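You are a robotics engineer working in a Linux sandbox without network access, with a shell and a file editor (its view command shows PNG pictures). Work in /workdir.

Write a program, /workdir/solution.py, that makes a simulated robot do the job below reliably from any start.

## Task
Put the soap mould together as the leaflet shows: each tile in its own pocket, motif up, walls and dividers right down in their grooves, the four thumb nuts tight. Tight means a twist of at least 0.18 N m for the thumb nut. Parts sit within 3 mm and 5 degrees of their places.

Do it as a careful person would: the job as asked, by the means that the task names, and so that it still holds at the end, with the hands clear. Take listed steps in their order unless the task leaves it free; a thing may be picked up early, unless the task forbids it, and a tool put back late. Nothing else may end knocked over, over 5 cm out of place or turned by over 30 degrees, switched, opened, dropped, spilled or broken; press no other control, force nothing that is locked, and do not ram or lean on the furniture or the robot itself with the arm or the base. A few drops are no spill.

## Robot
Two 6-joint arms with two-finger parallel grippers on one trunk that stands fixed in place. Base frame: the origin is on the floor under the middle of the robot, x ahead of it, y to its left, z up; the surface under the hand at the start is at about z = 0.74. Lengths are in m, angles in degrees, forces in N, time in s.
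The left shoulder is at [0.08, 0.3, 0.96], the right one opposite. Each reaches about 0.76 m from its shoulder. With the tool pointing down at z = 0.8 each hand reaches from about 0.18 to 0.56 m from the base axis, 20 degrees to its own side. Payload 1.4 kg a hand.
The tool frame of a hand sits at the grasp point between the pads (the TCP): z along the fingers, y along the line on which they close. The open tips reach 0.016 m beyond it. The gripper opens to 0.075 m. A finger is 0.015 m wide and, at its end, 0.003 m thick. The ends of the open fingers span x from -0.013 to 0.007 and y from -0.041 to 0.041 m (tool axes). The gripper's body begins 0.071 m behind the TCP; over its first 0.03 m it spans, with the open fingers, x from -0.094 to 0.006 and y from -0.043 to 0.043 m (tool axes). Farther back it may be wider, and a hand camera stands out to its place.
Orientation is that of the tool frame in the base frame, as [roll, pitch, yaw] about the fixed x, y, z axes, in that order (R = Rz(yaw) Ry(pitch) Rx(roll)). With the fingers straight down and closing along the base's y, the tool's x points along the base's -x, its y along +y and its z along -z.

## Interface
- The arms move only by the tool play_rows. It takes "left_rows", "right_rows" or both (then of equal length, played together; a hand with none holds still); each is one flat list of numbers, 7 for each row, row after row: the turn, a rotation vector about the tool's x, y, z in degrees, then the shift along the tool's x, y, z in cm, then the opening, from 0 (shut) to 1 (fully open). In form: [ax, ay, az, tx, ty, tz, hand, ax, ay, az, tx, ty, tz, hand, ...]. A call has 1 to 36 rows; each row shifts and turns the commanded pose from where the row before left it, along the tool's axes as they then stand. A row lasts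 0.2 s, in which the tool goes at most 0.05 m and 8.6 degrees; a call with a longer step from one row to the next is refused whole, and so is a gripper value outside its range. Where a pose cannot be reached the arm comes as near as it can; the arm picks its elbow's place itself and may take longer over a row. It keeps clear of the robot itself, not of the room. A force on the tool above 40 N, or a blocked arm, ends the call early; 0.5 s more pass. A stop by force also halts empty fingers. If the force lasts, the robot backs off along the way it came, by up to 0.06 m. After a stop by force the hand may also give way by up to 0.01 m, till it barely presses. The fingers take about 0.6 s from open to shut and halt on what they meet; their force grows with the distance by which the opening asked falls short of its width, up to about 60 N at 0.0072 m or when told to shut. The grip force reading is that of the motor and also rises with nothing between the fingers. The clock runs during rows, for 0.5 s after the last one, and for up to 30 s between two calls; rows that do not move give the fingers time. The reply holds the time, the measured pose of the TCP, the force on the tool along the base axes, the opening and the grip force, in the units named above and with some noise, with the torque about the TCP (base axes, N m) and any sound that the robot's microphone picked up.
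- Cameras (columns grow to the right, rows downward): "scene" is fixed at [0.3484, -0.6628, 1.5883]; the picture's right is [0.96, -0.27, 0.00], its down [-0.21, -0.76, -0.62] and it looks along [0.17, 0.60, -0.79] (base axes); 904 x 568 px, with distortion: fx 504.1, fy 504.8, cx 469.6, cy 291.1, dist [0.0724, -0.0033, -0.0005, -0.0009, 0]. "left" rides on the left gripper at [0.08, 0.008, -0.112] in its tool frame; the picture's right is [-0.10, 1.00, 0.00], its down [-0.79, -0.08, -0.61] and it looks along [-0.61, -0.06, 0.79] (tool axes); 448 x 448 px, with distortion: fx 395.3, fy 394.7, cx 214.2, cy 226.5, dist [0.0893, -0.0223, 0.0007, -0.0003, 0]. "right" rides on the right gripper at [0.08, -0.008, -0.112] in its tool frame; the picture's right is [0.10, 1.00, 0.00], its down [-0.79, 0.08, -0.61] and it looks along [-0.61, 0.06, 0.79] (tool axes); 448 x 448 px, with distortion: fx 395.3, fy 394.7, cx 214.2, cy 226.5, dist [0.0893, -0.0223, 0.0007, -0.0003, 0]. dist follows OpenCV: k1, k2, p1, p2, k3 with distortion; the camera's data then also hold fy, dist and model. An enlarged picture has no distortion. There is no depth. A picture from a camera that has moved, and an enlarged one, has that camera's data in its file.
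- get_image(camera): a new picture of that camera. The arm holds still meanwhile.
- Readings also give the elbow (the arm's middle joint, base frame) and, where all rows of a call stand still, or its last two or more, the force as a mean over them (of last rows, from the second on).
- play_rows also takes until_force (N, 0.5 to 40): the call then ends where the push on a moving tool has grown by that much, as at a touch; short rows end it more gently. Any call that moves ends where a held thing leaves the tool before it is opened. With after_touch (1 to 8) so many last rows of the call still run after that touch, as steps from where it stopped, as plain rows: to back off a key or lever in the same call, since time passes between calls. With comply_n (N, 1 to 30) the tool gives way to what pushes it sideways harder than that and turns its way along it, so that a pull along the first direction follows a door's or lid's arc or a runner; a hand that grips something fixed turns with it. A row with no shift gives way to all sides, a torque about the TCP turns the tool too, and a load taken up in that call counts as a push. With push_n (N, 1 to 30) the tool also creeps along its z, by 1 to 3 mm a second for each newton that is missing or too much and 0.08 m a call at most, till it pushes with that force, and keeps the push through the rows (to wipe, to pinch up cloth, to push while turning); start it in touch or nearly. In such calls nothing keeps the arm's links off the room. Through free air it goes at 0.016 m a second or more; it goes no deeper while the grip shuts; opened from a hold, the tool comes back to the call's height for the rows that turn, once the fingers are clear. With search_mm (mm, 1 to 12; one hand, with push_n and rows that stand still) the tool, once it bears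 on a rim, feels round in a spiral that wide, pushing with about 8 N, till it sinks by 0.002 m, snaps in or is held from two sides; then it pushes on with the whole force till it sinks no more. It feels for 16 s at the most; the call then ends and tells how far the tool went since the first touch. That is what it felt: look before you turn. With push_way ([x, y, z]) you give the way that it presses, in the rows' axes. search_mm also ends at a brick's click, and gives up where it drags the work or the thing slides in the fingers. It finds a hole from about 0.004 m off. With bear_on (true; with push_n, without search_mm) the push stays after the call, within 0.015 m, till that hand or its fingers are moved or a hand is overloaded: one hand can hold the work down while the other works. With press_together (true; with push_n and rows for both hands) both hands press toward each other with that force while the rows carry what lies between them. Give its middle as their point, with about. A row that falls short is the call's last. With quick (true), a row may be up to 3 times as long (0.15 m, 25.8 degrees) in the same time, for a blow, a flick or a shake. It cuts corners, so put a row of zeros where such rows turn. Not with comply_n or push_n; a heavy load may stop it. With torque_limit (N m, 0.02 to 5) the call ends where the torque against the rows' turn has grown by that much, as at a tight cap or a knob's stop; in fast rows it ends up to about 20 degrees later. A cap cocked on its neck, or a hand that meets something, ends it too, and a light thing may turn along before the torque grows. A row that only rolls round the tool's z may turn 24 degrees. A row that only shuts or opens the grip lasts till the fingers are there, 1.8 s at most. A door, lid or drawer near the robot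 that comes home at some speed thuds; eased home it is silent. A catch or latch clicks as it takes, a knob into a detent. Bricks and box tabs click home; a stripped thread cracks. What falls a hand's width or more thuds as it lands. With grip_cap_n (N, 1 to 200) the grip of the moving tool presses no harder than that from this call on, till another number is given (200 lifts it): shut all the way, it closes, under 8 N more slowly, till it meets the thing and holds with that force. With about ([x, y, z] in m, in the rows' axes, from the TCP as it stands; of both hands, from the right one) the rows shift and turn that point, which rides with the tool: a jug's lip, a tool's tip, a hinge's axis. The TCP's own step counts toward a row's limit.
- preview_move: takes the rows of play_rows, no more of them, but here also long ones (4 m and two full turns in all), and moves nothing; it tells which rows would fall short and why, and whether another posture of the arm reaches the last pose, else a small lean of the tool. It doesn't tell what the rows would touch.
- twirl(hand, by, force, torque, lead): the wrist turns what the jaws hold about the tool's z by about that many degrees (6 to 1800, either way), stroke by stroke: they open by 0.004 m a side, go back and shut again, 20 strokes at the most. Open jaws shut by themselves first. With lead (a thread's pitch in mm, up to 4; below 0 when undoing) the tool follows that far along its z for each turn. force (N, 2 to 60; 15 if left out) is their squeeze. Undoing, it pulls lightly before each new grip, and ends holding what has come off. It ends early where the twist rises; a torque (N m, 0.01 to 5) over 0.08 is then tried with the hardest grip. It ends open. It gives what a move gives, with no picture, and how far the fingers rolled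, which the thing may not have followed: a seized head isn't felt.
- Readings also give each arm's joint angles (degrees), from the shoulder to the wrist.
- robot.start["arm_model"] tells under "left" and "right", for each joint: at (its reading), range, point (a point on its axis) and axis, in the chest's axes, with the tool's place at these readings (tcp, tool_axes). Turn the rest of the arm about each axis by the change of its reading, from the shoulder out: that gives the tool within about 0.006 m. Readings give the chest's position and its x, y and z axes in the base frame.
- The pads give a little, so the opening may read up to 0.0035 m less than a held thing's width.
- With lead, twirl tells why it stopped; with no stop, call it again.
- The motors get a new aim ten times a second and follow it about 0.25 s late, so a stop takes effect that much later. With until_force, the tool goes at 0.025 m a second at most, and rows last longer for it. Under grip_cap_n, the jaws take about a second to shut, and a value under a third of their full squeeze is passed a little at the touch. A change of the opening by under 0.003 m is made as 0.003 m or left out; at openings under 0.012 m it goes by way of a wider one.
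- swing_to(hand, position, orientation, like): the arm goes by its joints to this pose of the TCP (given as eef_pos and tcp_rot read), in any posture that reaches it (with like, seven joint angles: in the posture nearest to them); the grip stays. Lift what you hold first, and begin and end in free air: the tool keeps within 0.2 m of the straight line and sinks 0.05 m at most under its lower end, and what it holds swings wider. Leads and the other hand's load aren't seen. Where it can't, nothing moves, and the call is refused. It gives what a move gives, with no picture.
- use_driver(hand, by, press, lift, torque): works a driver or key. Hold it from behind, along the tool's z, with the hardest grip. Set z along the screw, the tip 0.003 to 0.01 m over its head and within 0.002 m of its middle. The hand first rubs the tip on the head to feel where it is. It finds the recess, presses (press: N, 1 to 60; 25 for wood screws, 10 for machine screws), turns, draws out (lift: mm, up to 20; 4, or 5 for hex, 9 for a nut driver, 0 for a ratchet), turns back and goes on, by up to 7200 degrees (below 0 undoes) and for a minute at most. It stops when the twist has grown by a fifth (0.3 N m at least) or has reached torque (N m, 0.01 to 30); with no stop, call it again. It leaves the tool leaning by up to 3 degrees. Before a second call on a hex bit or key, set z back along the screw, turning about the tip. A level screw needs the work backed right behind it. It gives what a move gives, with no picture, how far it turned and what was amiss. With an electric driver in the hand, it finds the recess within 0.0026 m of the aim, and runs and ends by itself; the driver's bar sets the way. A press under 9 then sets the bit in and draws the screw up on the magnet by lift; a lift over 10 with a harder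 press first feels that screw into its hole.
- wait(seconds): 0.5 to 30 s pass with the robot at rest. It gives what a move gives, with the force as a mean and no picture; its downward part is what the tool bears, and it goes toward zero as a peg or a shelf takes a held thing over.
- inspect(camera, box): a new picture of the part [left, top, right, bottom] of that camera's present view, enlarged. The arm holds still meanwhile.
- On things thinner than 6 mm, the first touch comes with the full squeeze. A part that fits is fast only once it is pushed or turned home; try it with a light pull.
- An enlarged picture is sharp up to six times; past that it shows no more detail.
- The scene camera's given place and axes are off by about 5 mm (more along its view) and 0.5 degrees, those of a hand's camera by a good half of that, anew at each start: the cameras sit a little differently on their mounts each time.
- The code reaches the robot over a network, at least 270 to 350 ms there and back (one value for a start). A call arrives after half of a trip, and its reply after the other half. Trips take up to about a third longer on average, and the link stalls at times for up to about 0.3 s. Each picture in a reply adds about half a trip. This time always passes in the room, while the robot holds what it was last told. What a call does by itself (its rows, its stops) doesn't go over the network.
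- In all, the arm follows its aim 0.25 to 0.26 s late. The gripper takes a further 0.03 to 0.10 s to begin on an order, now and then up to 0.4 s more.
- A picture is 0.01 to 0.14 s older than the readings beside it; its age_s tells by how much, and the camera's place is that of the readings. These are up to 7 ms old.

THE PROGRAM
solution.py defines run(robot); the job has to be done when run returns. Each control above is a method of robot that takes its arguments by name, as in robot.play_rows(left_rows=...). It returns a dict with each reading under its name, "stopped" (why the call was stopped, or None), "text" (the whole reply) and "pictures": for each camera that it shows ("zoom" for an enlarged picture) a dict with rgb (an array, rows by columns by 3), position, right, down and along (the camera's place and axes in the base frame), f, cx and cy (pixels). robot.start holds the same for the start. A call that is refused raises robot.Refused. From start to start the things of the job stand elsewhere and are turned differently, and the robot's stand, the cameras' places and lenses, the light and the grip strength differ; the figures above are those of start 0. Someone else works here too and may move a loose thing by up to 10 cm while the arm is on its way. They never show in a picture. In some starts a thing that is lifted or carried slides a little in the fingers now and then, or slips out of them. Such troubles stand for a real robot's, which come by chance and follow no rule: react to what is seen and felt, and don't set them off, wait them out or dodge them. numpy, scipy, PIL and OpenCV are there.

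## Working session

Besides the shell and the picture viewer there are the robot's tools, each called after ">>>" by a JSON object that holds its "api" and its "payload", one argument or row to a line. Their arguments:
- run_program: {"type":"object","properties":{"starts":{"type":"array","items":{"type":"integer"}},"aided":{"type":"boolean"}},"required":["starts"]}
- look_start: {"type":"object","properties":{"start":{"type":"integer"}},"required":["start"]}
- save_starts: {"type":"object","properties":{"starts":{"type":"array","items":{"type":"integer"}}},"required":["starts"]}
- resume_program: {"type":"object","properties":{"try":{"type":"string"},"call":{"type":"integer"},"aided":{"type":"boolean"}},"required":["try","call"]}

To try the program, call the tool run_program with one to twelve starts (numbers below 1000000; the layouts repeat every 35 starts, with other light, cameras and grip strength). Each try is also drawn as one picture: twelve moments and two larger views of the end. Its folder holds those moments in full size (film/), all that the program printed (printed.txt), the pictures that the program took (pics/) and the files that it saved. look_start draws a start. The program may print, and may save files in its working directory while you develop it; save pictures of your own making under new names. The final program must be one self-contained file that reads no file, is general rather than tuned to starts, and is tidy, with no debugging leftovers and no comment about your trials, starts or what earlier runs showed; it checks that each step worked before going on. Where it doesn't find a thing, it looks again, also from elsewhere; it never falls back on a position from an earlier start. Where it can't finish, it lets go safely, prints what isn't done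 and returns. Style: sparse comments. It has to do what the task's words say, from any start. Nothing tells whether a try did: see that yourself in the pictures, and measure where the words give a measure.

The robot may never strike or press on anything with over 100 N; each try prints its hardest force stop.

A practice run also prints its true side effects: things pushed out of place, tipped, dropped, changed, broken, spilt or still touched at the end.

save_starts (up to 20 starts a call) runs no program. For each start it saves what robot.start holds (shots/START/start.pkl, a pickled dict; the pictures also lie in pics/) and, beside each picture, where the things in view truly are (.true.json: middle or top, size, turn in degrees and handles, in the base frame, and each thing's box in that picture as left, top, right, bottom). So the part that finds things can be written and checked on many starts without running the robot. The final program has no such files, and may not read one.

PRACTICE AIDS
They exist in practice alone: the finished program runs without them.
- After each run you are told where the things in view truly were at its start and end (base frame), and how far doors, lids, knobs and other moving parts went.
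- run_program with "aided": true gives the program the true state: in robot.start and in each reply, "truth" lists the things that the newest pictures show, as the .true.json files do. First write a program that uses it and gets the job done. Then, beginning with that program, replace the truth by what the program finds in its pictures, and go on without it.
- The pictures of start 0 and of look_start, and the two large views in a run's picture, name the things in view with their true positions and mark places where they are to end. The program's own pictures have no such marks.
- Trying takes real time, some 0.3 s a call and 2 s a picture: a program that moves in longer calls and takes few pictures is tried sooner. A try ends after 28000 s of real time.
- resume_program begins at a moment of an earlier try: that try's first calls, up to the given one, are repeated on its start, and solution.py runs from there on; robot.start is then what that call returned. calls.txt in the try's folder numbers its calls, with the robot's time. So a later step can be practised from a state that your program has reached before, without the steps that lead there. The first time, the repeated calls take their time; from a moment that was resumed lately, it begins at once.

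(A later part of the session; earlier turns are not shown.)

```bash
cd /workdir && ls && wc -l src/*.py && ls dev && ls runs | tail -30
```

```text
dev
pics
runs
shots
solution.py
src
src_bak1
start0
   129 src/00_geometry.py
   187 src/10_shapes.py
   251 src/20_vision.py
   268 src/30_arm.py
   538 src/40_plan.py
   316 src/50_find.py
   335 src/60_job.py
   275 src/70_hands.py
   264 src/80_job.py
  2563 total
build.py
c1.py
c10.py
c11.py
c12.py
c13.py
c14.py
c15.py
c16.py
c2.py
c3.py
c4.py
c5.py
c6.py
c7.py
c8.py
c9.py
cal.pkl
cal_0.pkl
cal_11.pkl
cams.pkl
ck.py
core.py
d1.py
debug.py
e1.py
e2.py
e3.py
e4.py
e5.py
e6.py
ed.py
f1.py
f2.py
fs.sh
g1.py
g2.py
g3.py
geofit.py
h1.py
h2.py
h3.py
h4.py
h5.py
h6.py
h7.py
k0.py
k1.py
k2.py
layouts.py
lg.sh
lib0.py
m2.py
m3.py
main.py
mock.py
mocks.sh
near.py
o.py
p1.py
p2.py
p3.py
p4.py
q1.py
q2.py
q3.py
q4.py
q5.py
q6.py
q7.py
rv.py
s0.py
sheet.py
show.py
st.py
sum.py
sv.py
t1.py
t2.py
t3.py
t4.py
top.py
027_start68
028_start0
028_start24
028_start7
029_start0
030_start0
031_start0
031_start14
031_start24
031_start30
031_start6
031_start8
032_start0
033_start0
034_start0
035_start8
036_start8
037_start8
038_start8
039_start0
040_start70
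040_start73
040_start76
040_start78
040_start83
040_start84
040_start90
040_start91
040_start96
040_start99
```

```bash
cd /workdir && cat dev/main.py dev/debug.py dev/o.py dev/build.py
```

```text
# ======== dev main
import resource, sys, builtins
DBG['quiet']=('examine','find_mount')
def xy(T): return '(%.3f,%.3f,%.3f,%.0f)'%(T[0,3],T[1,3],T[2,3],yaw_of(T)/DEG)
def show(a):
    if isinstance(a,Arm): return a.name
    if isinstance(a,Thing): return a.name+xy(a.world)
    if isinstance(a,Slot): return 'slot '+a.name
    if isinstance(a,Plan): return f'{a.arm.name} {show(a.part)} cost {a.cost:.1f} lean {a.lean/DEG:.0f} tilt {np.arccos(-a.grasp[2,2])/DEG:.0f} at {a.grasp[0,3]*1e3:.0f} open {a.opening*1e3:.0f}'
    if isinstance(a,np.ndarray) and a.shape==(4,4): return xy(a)
    return ''
def logged(name):
    f=getattr(Job,name)
    def g(self,*a,**k):
        say('>',name,*map(show,a))
        try: return f(self,*a,**k)
        except Trouble as e:
            if not hasattr(e,'told'): e.told=1; say('!! in',name,e)
            raise
    setattr(Job,name,g)
for _n in 'spot_base calibrate search pick put_down hand_over place tighten slide drag_base arrange recover lose return_rack bring'.split(): logged(_n)
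_misfit=Job.misfit
def misfit(self,part,where):
    m=_misfit(self,part,where); s='misfit %s'%tw(inverse(self.base.world@where)@part.world).round(1)
    if s!=DBG.get('last') and m[0]<0.03: say('  ',s,'xy %.1f z %.1f..%.1f'%tuple(np.array(m)*1e3))
    DBG['last']=s; return m
Job.misfit=misfit
_search=Job.search
def search(self,*a,**k):
    before=set(self.things); _search(self,*a,**k); say('  found',*[show(t) for t in self.things if t not in before],'LOST',[t.name for t in self.lost()])
Job.search=search
_advance=Job.advance
class Stop(BaseException): pass
def advance(self):
    checkpoint(self)
    if DBG.get('until') and DBG['until'](self) or time.time()-DBG['t0']>DBG.get('limit',1e9): raise Stop
    return _advance(self)
Job.advance=advance
def run(robot):
    robot=Tap(robot); job=resume(robot) or Job(robot)
    try: job.work()
    except Stop: say('stop')
    except Exception: traceback.print_exc(file=sys.stdout)
    say('END',sum(s.done for s in job.slots),'done; MB',resource.getrusage(0).ru_maxrss//1024,'cpu %.0f'%time.process_time())
    print(' '*2100+'.')
# ======== development only
import pickle, time, os, traceback
np.set_printoptions(precision=2, suppress=True, linewidth=170)
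DBG = dict(calls=0, fits=0, t0=time.time())
def say(*a): print(f"[{DBG['calls']} {time.time()-DBG['t0']:.0f}s]", *a, flush=True)
def tw(T): return to_twist(T)*[1e3,1e3,1e3,57.3,57.3,57.3]
class Tap:
    def __init__(s, robot): s._r=robot; s.start=robot.start; s.Refused=robot.Refused; s.truth={}
    def __getattr__(s, name):
        def call(**k):
            r=getattr(s._r,name)(**k); DBG['calls']+=1
            if r.get('stopped'): say('STOPPED',name,r['stopped'])
            if name=='play_rows':
                L=[l for l in r['text'].split('\n') if l.strip() and not l.startswith(('left_','right_','chest','truth','t:'))]
                key=''.join(c for c in ' '.join(L) if not c.isdigit() and c not in '.-')
                DBG.setdefault('texts',{}); DBG['texts'][key]=DBG['texts'].get(key,0)+1
                if DBG['texts'][key]<=2 or any(w in key for w in('short','sound','thud','clear')): say('TEXT',L)
            if 'truth' in r: DBG['truth']=r['truth']
            return r
        return call
def overlay(view,edges):
    im=view.rgb[...,::-1].copy()
    for e in edges:
        if e.view is not view: continue
        for u,c,o in zip(e.uv,e.clear,e.offset):
            x,y=np.round(u).astype(int)
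            if x>=0 and y>=0: im[y:y+2,x:x+2]=(255,0,255) if c>.2 and abs(o)<1 else (255,255,0)
    return im
_refine=Fit.refine
def refine(self,*a,**k):
    _refine(self,*a,**k)
    import sys
    who=sys._getframe(1).f_code.co_name
    if who in DBG.get('quiet',()): return self
    DBG['fits']+=1; os.makedirs('fits',exist_ok=True)
    cv2.imwrite(f"fits/{DBG['calls']:04d}_{who}.jpg",np.hstack([cv2.resize(overlay(v,self.edges),None,fx=448/v.rgb.shape[0],fy=448/v.rgb.shape[0]) for v in self.views]))
    moved={n:tw(inverse(self.start[n])@n.T) for n in self.priors}
    main=[t for t in self.things if t in self.priors and (t.parent is None or not isinstance(t.parent,Thing))][:3]
    say(' fit',who,'%.2f/%d'%self.support(),'|'.join(f"{t.name} %.2f/%d {moved[t].round(1)}"%self.support(t) for t in main),*[moved[n].round(1) for n in moved if not isinstance(n,Thing)])
    return self
Fit.refine=refine
_play=Rig.play
def play(self,paths,**o):
    r=_play(self,paths,**o)
    if 'torque_limit' in o or o.get('grip_cap_n')==12:
        for arm in paths: say('  twist',*o.values(),self.reply[arm.name+'_moment'],'w %.1f'%(arm.opening*1e3),self.reply[arm.name+'_finger_force'])
    if 'push_n' in o or DBG.get('verbose'):
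        for arm,p in paths.items(): say('  play',arm.name,len(p),'pos',arm.tool.T[:3,3]*1e3,'off',(arm.read[:3,3]-p[-1][:3,3])*1e3,(rotvec(arm.read[:3,:3]@p[-1][:3,:3].T)/DEG).round(1),'F',self.reply[arm.name+'_ft_force'],'w %.1f'%(arm.opening*1e3))
    return r
Rig.play=play
def truth_things(truth):
    out=[]
    for t in truth:
        n=t['name']; kind={'mould base':'base','clamp bar':'bar','thumb nut':'nut'}.get(n,'tile' if 'tile' in n else n)
        out.append(Thing(kind,flat(*t['centre'][:2],t['foot_top_z'][0],(t['yaw']+90*(kind=='tile'))*DEG),n.split()[0] if kind=='tile' else kind))
    return out
def checkpoint(job):
    r=job.rig.robot; job.rig.robot=None; rep=job.rig.reply; job.rig.reply=None
    os.makedirs('ck',exist_ok=True); open(f"ck/{DBG['calls']}.pkl",'wb').write(dumps(job)); job.rig.robot=r; job.rig.reply=rep
import io
class _P(pickle.Pickler):
    def persistent_id(s,o):
        if isinstance(o,type) and o.__name__ in globals() and globals()[o.__name__] is o: return ('c',o.__name__)
        if isinstance(o,Shape): return ('s',[k for k,v in SHAPES.items() if v is o][0])
    def reducer_override(s,o):
        if not isinstance(o,type) and type(o).__name__ in globals() and globals()[type(o).__name__] is type(o) and hasattr(o,'__dict__'):
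            import copyreg; return copyreg._reconstructor,(type(o),object,None),o.__dict__
        return NotImplemented
class _U(pickle.Unpickler):
    def persistent_load(s,p): return globals()[p[1]] if p[0]=='c' else SHAPES[p[1]]
def dumps(o): b=io.BytesIO(); _P(b).dump(o); return b.getvalue()
def restore(path,robot):
    job=_U(open(path,'rb')).load(); job.rig.robot=robot
    for t in [job.base,job.rack]+job.parts: t.__dict__.setdefault('fallen',0)
    DBG['calls']=int(os.path.basename(path)[:-4])
    if robot is not None and 'left_eef_pos' in robot.start: job.rig.update(robot.start)
    return job

def resume(robot):
    import glob
    t=robot.start['t'] if 't' in robot.start else float(robot.start['text'].split('t: ')[1].split()[0])
    if t==0: return None
    best=[]
    for f in glob.glob('/workdir/runs/*/ck/*.pkl'):
        n=int(os.path.basename(f)[:-4]); c=os.path.dirname(f)+'/../calls.txt'
        if not os.path.exists(c): continue
        for l in open(c):
            w=l.split()
            if w and w[0]==str(n) and abs(float(w[1])-t)<0.06: best.append(f)
    f=sorted(best)[-1]; job=restore(f,robot); say('resumed',f); return job
DBG['limit']=6500
import glob,sys
def source(extra=()):
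    return ''.join(open(f).read() for f in sorted(glob.glob('/workdir/src/*.py')))+''.join('\n'+open(f).read() for f in extra)
if __name__=='__main__':
    open('/workdir/solution.py','w').write(source(sys.argv[1:]).rstrip()+'\n')
```

```bash
cd /workdir && cat src/50_find.py
```

```text
# ---------------------------------------------------------------- finding things anywhere on the table

# Logarithms of red and of blue over green.
WOOD, DARK_WOOD, WHITE = [(0.11, -0.22)], [(0.32, -0.3)], [(0, -0.02)]
COLOURS = {'base': WOOD, 'long wall': WOOD, 'end wall': WOOD, 'long divider': WHITE, 'cross divider': WHITE,
           'bar': DARK_WOOD, 'rack': DARK_WOOD, 'nut': [(0.24, -0.76)], 'stripe': [(0.75, 0)],
           'tile': [(0.21, 0.07), (0.2, 0.39), (-0.34, 0.25), (-0.74, 0.02), (0.03, -0.45), (0.37, -0.53)]}
SLOT_PLAY = spread((3, 0.7, 0), (3, 0, 0))
HUES = {'pink': -15, 'orange': 29, 'yellow': 56, 'teal': 179, 'blue': 208, 'purple': 265}


def likeness(rgb, kind):
    """How well pixels match the colour of a kind of thing, paler or deeper as the light may make it."""
    tone, palest, match = np.log(rgb + np.float32(8)), np.interp(rgb.max(-1), (200, 255), (0.75, 0.45)), 0
    chroma = tone[..., ::2] - tone[..., 1:2]
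    for wanted in np.array(COLOURS[kind], np.float32):
        depth = np.clip(chroma @ wanted / (wanted @ wanted), palest, 1.5)
        miss = ((chroma - depth[..., None] * wanted) ** 2).sum(-1) / (0.2 if kind == 'nut' else 0.1) ** 2
        match = np.maximum(match, 1 / (1 + miss) ** 2)
    return np.where(rgb.min(-1) > 225, np.maximum(match, 0.4), match) * (rgb.max(-1) > 35)


def straight_edges(view):
    finder = cv2.createLineSegmentDetector(cv2.LSD_REFINE_STD)
    found = [finder.detect(cv2.sqrt(view.rgb[..., c] * np.float32(255)).astype(np.uint8))[0] for c in (0, 1)]
    ends = np.vstack([np.zeros((0, 1, 4))] + [f for f in found if f is not None]).reshape(-1, 2, 2)
    return ends[view.inside(ends.mean(1)) & (np.linalg.norm(ends[:, 0] - ends[:, 1], axis=1) > 12)]


def brass(view):
    """The middles of the patches that have the nuts' colour."""
    _, _, stats, middles = cv2.connectedComponentsWithStats((likeness(cv2.blur(view.rgb, (3, 3)), 'nut') > 0.3) * view.free)
    return middles[1:][stats[1:, 4] > 20]


class Rest:
    """A way in which a part can lie, by the turn that takes it there and its height over the table."""

    def __init__(self, kind, angles=(0, 0, 0), height=0.0):
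        R, size = turn(np.array(angles) * DEG), SHAPES[kind].size
        self.size = abs(R) @ size
        self.top = TABLE + height + self.size[2]
        self.T = pose(R, (0, 0, self.top - self.size[2] / 2) - R[:, 2] * size[2] / 2)
        a, b = self.size[:2]
        if kind == 'nut':
            self.outline = np.array([(a / 2 * np.cos(k), b / 2 * np.sin(k)) for k in np.arange(21) * np.pi / 10])
        else:
            ring = rectangle(a, b)
            self.outline = np.vstack([np.linspace(p, q, int(np.hypot(*np.subtract(p, q)) ** 0.5 * 30) + 2)[:-1]
                                      for p, q in zip(ring, ring[1:] + ring[:1])] + ring[:1])
        self.face = self.outline[::2] * (0.94 if kind == 'base' else 0.65)

    def guesses(self, view, kind):
        """Places (x, y, yaw) that would explain something in the picture."""
        if kind == 'nut':
            spots = view.on_plane(brass(view), self.top - 0.002)
            return (np.c_[spots, 0 * spots[:, 0]][:, None] + grid((-0.004, 0.004), (-0.004, 0.004), (0, 0), step=0.002)).reshape(-1, 3)
        if view.lines is None:
            view.lines = straight_edges(view)
        ends = view.on_plane(view.lines.reshape(-1, 2), self.top).reshape(-1, 2, 2)
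        ends = np.vstack([ends, ends[:, ::-1]])
        length, along = np.linalg.norm(ends[:, 1] - ends[:, 0], axis=1), unit(ends[:, 1] - ends[:, 0])
        rows = []
        for (a, b), extra in ((self.size[:2], 0), (self.size[1::-1], np.pi / 2)):
            k = (length > 0.2 * a) & (length < a + 0.008) & (a > 0.03)
            for side in (1, -1):
                middle = ends[k, 0] + along[k] * a / 2 + side * along[k, ::-1] * (-1, 1) * b / 2
                rows.append(np.c_[middle, np.arctan2(along[k, 1], along[k, 0]) + extra])
        return np.vstack(rows)

    def rate(self, view, places, kind):
        """How much of the top's outline and colour the picture shows at each place, and the share of it that is in view."""
        def pixels(points):
            z = places[:, :1] + 1j * places[:, 1:2] + np.exp(1j * places[:, 2:]) * (points @ (1, 1j))
            uv = view.project(np.stack([z.real, z.imag, 0 * z.real + self.top], -1))
            return uv, np.moveaxis(np.clip(np.round(uv), 0, view.size - 1).astype(int), -1, 0)
        uv, (u, v) = pixels(self.outline)
        seen, way = view.inside(uv[:, :-1]), np.diff(uv, axis=1)
        layer = np.round(np.arctan2(way[..., 0], -way[..., 1]) / np.pi * DIRECTIONS).astype(int) % DIRECTIONS
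        edge = (view.edge_maps(2.0)[layer, v[:, :-1] + 1, u[:, :-1] + 1] * seen).mean(1) / 50
        uv, (u, v) = pixels(self.face)
        seen_face = view.inside(uv)
        colour = (likeness(view.rgb[v, u], kind) * seen_face).sum(1) / np.maximum(seen_face.sum(1), 1)
        return edge * colour, seen.mean(1)


def candidates(views, kind, rests, count):
    """The likeliest poses of a thing."""
    found = []
    for rest in rests:
        places = [np.zeros((0, 3))]
        for view in views:
            guesses = rest.guesses(view, kind)
            guesses = guesses[(guesses[:, 0] > 0.17) & (np.hypot(guesses[:, 0] - 0.06, abs(guesses[:, 1]) - 0.3) < 0.88)]
            if len(guesses):
                value, share = rest.rate(view, guesses, kind)
                places.append(guesses[np.argsort(-value / (share + 0.3))[:60]])
        places = np.vstack(places)
        if len(places):
            value, share = np.sum([rest.rate(view, places, kind) for view in views], 0)
            found += zip(value / (share + 0.7), places, [rest] * len(places))
    best = []
    for value, place, rest in sorted(found, key=lambda f: -f[0]):
        if value < 0.08 or len(best) == count:
            break
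        if not any(rest is r and np.hypot(*(place - p)[:2]) < 0.008 and abs(wrap(place[2] - p[2], np.pi)) < 0.1 for p, r in best):
            best.append((place, rest))
    return [flat(*place[:2], 0, place[2]) @ rest.T for place, rest in best]


def brass_spots(views, known, count):
    """Poses on the table or on other things at which the views show most of the nuts' colour."""
    spots = np.vstack([np.c_[view.on_plane(middles, z + 0.011), np.full(len(middles), z)]
                       for view in views for middles in [brass(view)] for z in TABLE + np.arange(0, 0.085, 0.004)])
    room = lambda points: np.min([box_distance(apply(inverse(t.world), points), t.shape.boxes) for t in [DECK, *known]], 0)
    spots = spots[((spots[:, 2] == TABLE) | (room(spots - UP * 0.003) < 0)) & (room(spots + UP * 0.01) > 0.006)]
    ball, best = np.vstack([np.eye(3), -np.eye(3)]) * 0.005 + UP * 0.011, []
    for value, spot in sorted(((shade(views, spot + ball, 'nut', known), spot) for spot in spots), key=lambda option: -option[0]):
        if value > 0.2 and len(best) < count and all(gap(T, shift(*spot))[0] > 0.02 for T in best):
            best.append(shift(*spot))
    return best


def sliding(thing, mm, degrees):
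    """A prior for a thing that may have slid and turned; one that lies on others may also have tilted."""
    loose = 0.0 if grounded(thing) else 0.6
    s = spread((mm, mm, loose * mm), (loose * degrees, loose * degrees, degrees))
    return (np.kron(np.eye(2), thing.world[:3, :3].T) * s)[:, s > 0]


def grounded(thing):
    F = stance(thing)[0]
    return abs(F[2, 3] - TABLE) < 0.003 and F[2, 2] > 0.997


def overlap(a, b):
    middle = a.shape.hull[0].mean(1)
    inner = middle + (PART_POINTS[a.kind][:, :3] - middle) * np.maximum(1 - 0.008 / a.shape.size, 0)
    return gap(a.world, b.world)[0] < 0.3 and box_distance(apply(inverse(b.world) @ a.world, inner), b.shape.boxes).min() < 0.001


def possible(thing, others):
    """Whether a thing could lie like that: on the table or on another, but neither in it nor right over its like."""
    if any(overlap(thing, t) or t.kind == thing.kind and abs(planar(t.world)[0] - planar(thing.world)[0]) < 0.015 for t in others):
        return False
    return grounded(thing) or clearance(raised(thing.world, -0.005), PART_POINTS[thing.kind], others, table=False) < 0


def surface(thing):
    """A ring of points on whichever face is uppermost."""
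    W, size, k = thing.world, thing.shape.size, np.arange(24) * np.pi / 12
    if thing.kind == 'nut' and not upright(thing):
        return apply(W, NUT_HEAD + 0.007 * np.c_[np.cos(k), np.sin(k), 0 * k])
    axis = abs(W[2, :3]).argmax()
    ring = np.roll(np.c_[np.full(24, 0.5 * np.sign(W[2, axis])), 0.35 * np.cos(k), 0.35 * np.sin(k)], axis, 1)
    return apply(W, ring * size + UP * size[2] / 2) + UP * 0.0005


def showing(view, points, things):
    uv = view.project(points)
    return uv[view.inside(uv) & in_sight(view.camera.world[:3, 3], points, [*things, *view.screens])]


def colours_at(views, points, things):
    pixels = [view.rgb[tuple(np.round(showing(view, points, things)).astype(int).T[::-1])] for view in views]
    return np.vstack([np.zeros((0, 3))] + pixels)


def shade(views, points, kind, things=()):
    """How well the points match a kind's colour where the views show them."""
    return np.r_[0, likeness(colours_at(views, points, things), kind)].mean()


def tint(views, tile, things):
    """A complex number whose angle is the tile's hue. The sides count too, since glare may wash out the top."""
    size = tile.shape.size
    faces = [grid(*[(side * (size[a] / 2 + 0.0005),) * 2 if a == axis else (-0.3 * size[a], 0.3 * size[a]) for a in range(3)], step=0.007)
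             for axis in range(3) for side in (1, -1)]
    rgb = colours_at(views, apply(tile.world, np.vstack(faces) + UP * size[2] / 2), [tile, *things])
    return (rgb @ np.exp(2j * np.pi / 3 * np.arange(3)) * np.where(rgb.max(1) < 245, 1, 0.1)).sum()


def best_views(views, thing, count=4):
    points = surface(thing)
    worth = [len(showing(v, points, [])) * v.f[0] / np.linalg.norm(v.camera.world[:3, 3] - points.mean(0)) for v in views]
    return [views[i] for i in np.argsort(worth)[::-1][:count] if worth[i] > 0]


def examine(views, thing, prior, others, riders=(), closely=True):
    """Fits a thing to the views that show it best, each of which may be a little off, and tells how well they bear it out."""
    views = best_views(views, thing)
    cameras = {view.camera: view.doubt for view in views}
    play = {t: SLOT_PLAY for t in riders if closely and thing.kind == 'rack'}
    fit = Fit(views, [thing, *riders], {thing: prior, **cameras, **play}, others, spacing=4)
    fit.search([thing, *cameras] if len(views) == 1 else [thing], count=800)
    for node in [*cameras, *play] if closely else ():
        fit.search([node], count=300)
    support, points = fit.refine((4.0, 3.0, 2.0, 1.5)).support()
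    for camera in cameras:
        camera.T = fit.start[camera]
    return support * points / (points + 3)


def shift_along(views, thing, others):
    """Moves a long part along itself to where its ends and notches match best."""
    start, steps, scores = thing.T, np.arange(-5, 5)[:, None], {}
    for middle in np.arange(-100, 101, 10) if thing.shape.size[0] > 0.15 > thing.shape.size[1] else ():
        thing.T = start @ shift(middle * MM)
        edges = [Edges(view, [thing], others, 4) for view in views]
        values = sum(e.locate({thing: np.eye(6, 1) * MM}).score(steps, 2.0) for e in edges if len(e.owner)) + 0 * steps[:, 0]
        scores.update(zip(middle + steps[:, 0], values))
    best = max(scores, key=lambda d: scores[d] * (1.08 if abs(d) < 5 else 1), default=0)
    thing.T = start @ shift(best * MM * (abs(best) >= 5))
    return abs(best) >= 5


def flipped(thing, axis):
    return thing.T @ about(UP * thing.shape.size[2] / 2, np.eye(3)[axis] * np.pi)


def orient(views, thing, prior, others, axis, riders=()):
    """Like examine, but also tries the thing the other way round."""
    options = []
    for T in (thing.T, flipped(thing, axis)):
        thing.T = T
        value = examine(views, thing, prior, others, riders)
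        stripe = apply(thing.world, grid((-0.04, 0.04), (-0.098, -0.096), (0.0201, 0.0201), step=0.004))
        options.append((value + (shade(views, stripe, 'stripe', others) if thing.kind == 'base' else 0), value, thing.T))
    _, value, thing.T = max(options, key=lambda option: option[0])
    return value


def tumble(views, nut, others, closely=False):
    """Like examine, but tries a nut in all the ways in which it can lie."""
    F, options = stance(nut)[0], []
    for incline, yaw in [(0, 0), (180, 0), *itertools.product((48, 90), range(0, 360, 30))]:
        nut.T = F @ flat(0, 0, 0, yaw * DEG) @ nut_rest(incline * DEG)
        options.append((examine(views, nut, sliding(nut, 2.5, 8 if incline % 180 else 1), others, closely=closely), nut.T))
    value, nut.T = max(options, key=lambda option: option[0])
    return value


def find_base(views, base, riders, known):
    """Moves the base to its likeliest place, and tells how well the views bear that out."""
    options = []
    for T in candidates(views, 'base', [Rest('base')], 6):
        base.T = T
        options.append((examine(views, base, on_table(3, 2), known, riders, False), base.T))
    value, base.T = max(options, key=lambda option: option[0], default=(0, base.T))
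    return orient(views, base, on_table(1.5, 1), known, 2, riders) if value > 0.4 else 0


def find_rack(views, rack, dividers, known, missing):
    """Finds the rack with these dividers in it, of which so many may be missing; gives what it found."""
    def trial(T, order, slots, closely):
        rack.T = T
        riders = [Thing(t.kind, shift(y=y, z=0.006), parent=rack) for t, y in zip(order, slots)]
        return examine(views, rack, on_table((6, 2), 1.5), known, riders, closely), rack.T, slots, zip(order, riders)

    poses = candidates(views, 'rack', [Rest('rack')], 3)
    for T in candidates(views, 'cross divider', [Rest(t.kind, height=0.006) for t in dividers[:2]], 6):
        poses += [T @ shift(y=-y, z=-0.006) for y in RACK_SLOTS]
    fillings = [slots for count in range(len(dividers) + 1)[-1 - missing:] for slots in itertools.combinations(RACK_SLOTS, count)]
    options = [trial(T, dividers, slots, False) for T in poses if not any(overlap(Thing('rack', T), t) for t in known) for slots in fillings]
    if not options:
        return []
    _, T, slots, _ = max(options, key=lambda option: option[0])
    orders = {tuple(t.kind for t in order): order for order in itertools.permutations(dividers, len(slots))}
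    value, rack.T, _, riders = max((trial(T, order, slots, True) for order in orders.values()), key=lambda option: option[0])
    found = [rack] if value > 0.65 else []
    for divider, rider in riders if found else ():
        divider.T = rider.world
        found.append(divider)
    return found


def find_at(views, part, T, prior, known):
    """Moves a part to about this pose if the views show it there, and tells whether they do."""
    trial = Thing(part.kind, T)
    value = examine(views, trial, prior, known)
    found = bool(value > 0.64 and shade(best_views(views, trial), surface(trial), part.kind, known) > 0.25 and possible(trial, known))
    part.T = trial.T if found else part.T
    return found


def detect(views, wanted, known, fallen=False):
    """Moves the wanted things to where the views show them, and gives those that they do show."""
    found, before = [], {t: t.T for t in wanted}
    for kind in dict.fromkeys(t.kind for t in wanted):
        group, options, rests = [t for t in wanted if t.kind == kind], [], [Rest(kind)]
        if fallen:
            rests += [Rest(kind, angles, height) for angles in ((0, 0, 0), (90, 0, 0)) for height in (0, 0.012, 0.025)][1:]
        rolled, count = fallen and kind == 'nut', len(group) * (8 if fallen else 3) + 3
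        for T in brass_spots(views, known + found, len(group) + 2) if rolled else candidates(views, kind, rests, count):
            trial = Thing(kind, T)
            if rolled or not any(overlap(trial, t) for t in known + found):
                prior = sliding(trial, 3 + fallen, 2 + fallen)
                value = tumble(views, trial, known + found) if rolled else examine(views, trial, prior, known + found, closely=False)
                if shade(best_views(views, trial), surface(trial), kind, known + found) > 0.25:
                    options.append((value + 0.05 * grounded(trial), trial))
        for value, trial in sorted(options, key=lambda option: -option[0]):
            if value > 0.5 - 0.08 * rolled and group and possible(trial, known + found):
                found.append(min(group, key=lambda t: gap(t.T, trial.T)[0]))
                group.remove(found[-1])
                found[-1].T = trial.T
    for thing in list(found):
        others, prior = [t for t in known + found if t is not thing], sliding(thing, 1.5, 1)
        shift_along(best_views(views, thing), thing, others)
        axis = 2 if 'wall' in thing.kind else 0 if fallen and 'divider' in thing.kind else None
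        value = examine(views, thing, prior, others) if axis is None else orient(views, thing, prior, others, axis)
        if value < (0.56 - 0.08 * fallen if thing.kind == 'nut' else 0.66) or not possible(thing, others):
            found.remove(thing)
            thing.T = before[thing]
        elif 'wall' in thing.kind and not upright(thing) and thing.T[:3, 0] @ before[thing][:3, 0] < 0:
            thing.T = flipped(thing, 1)
    return found
```

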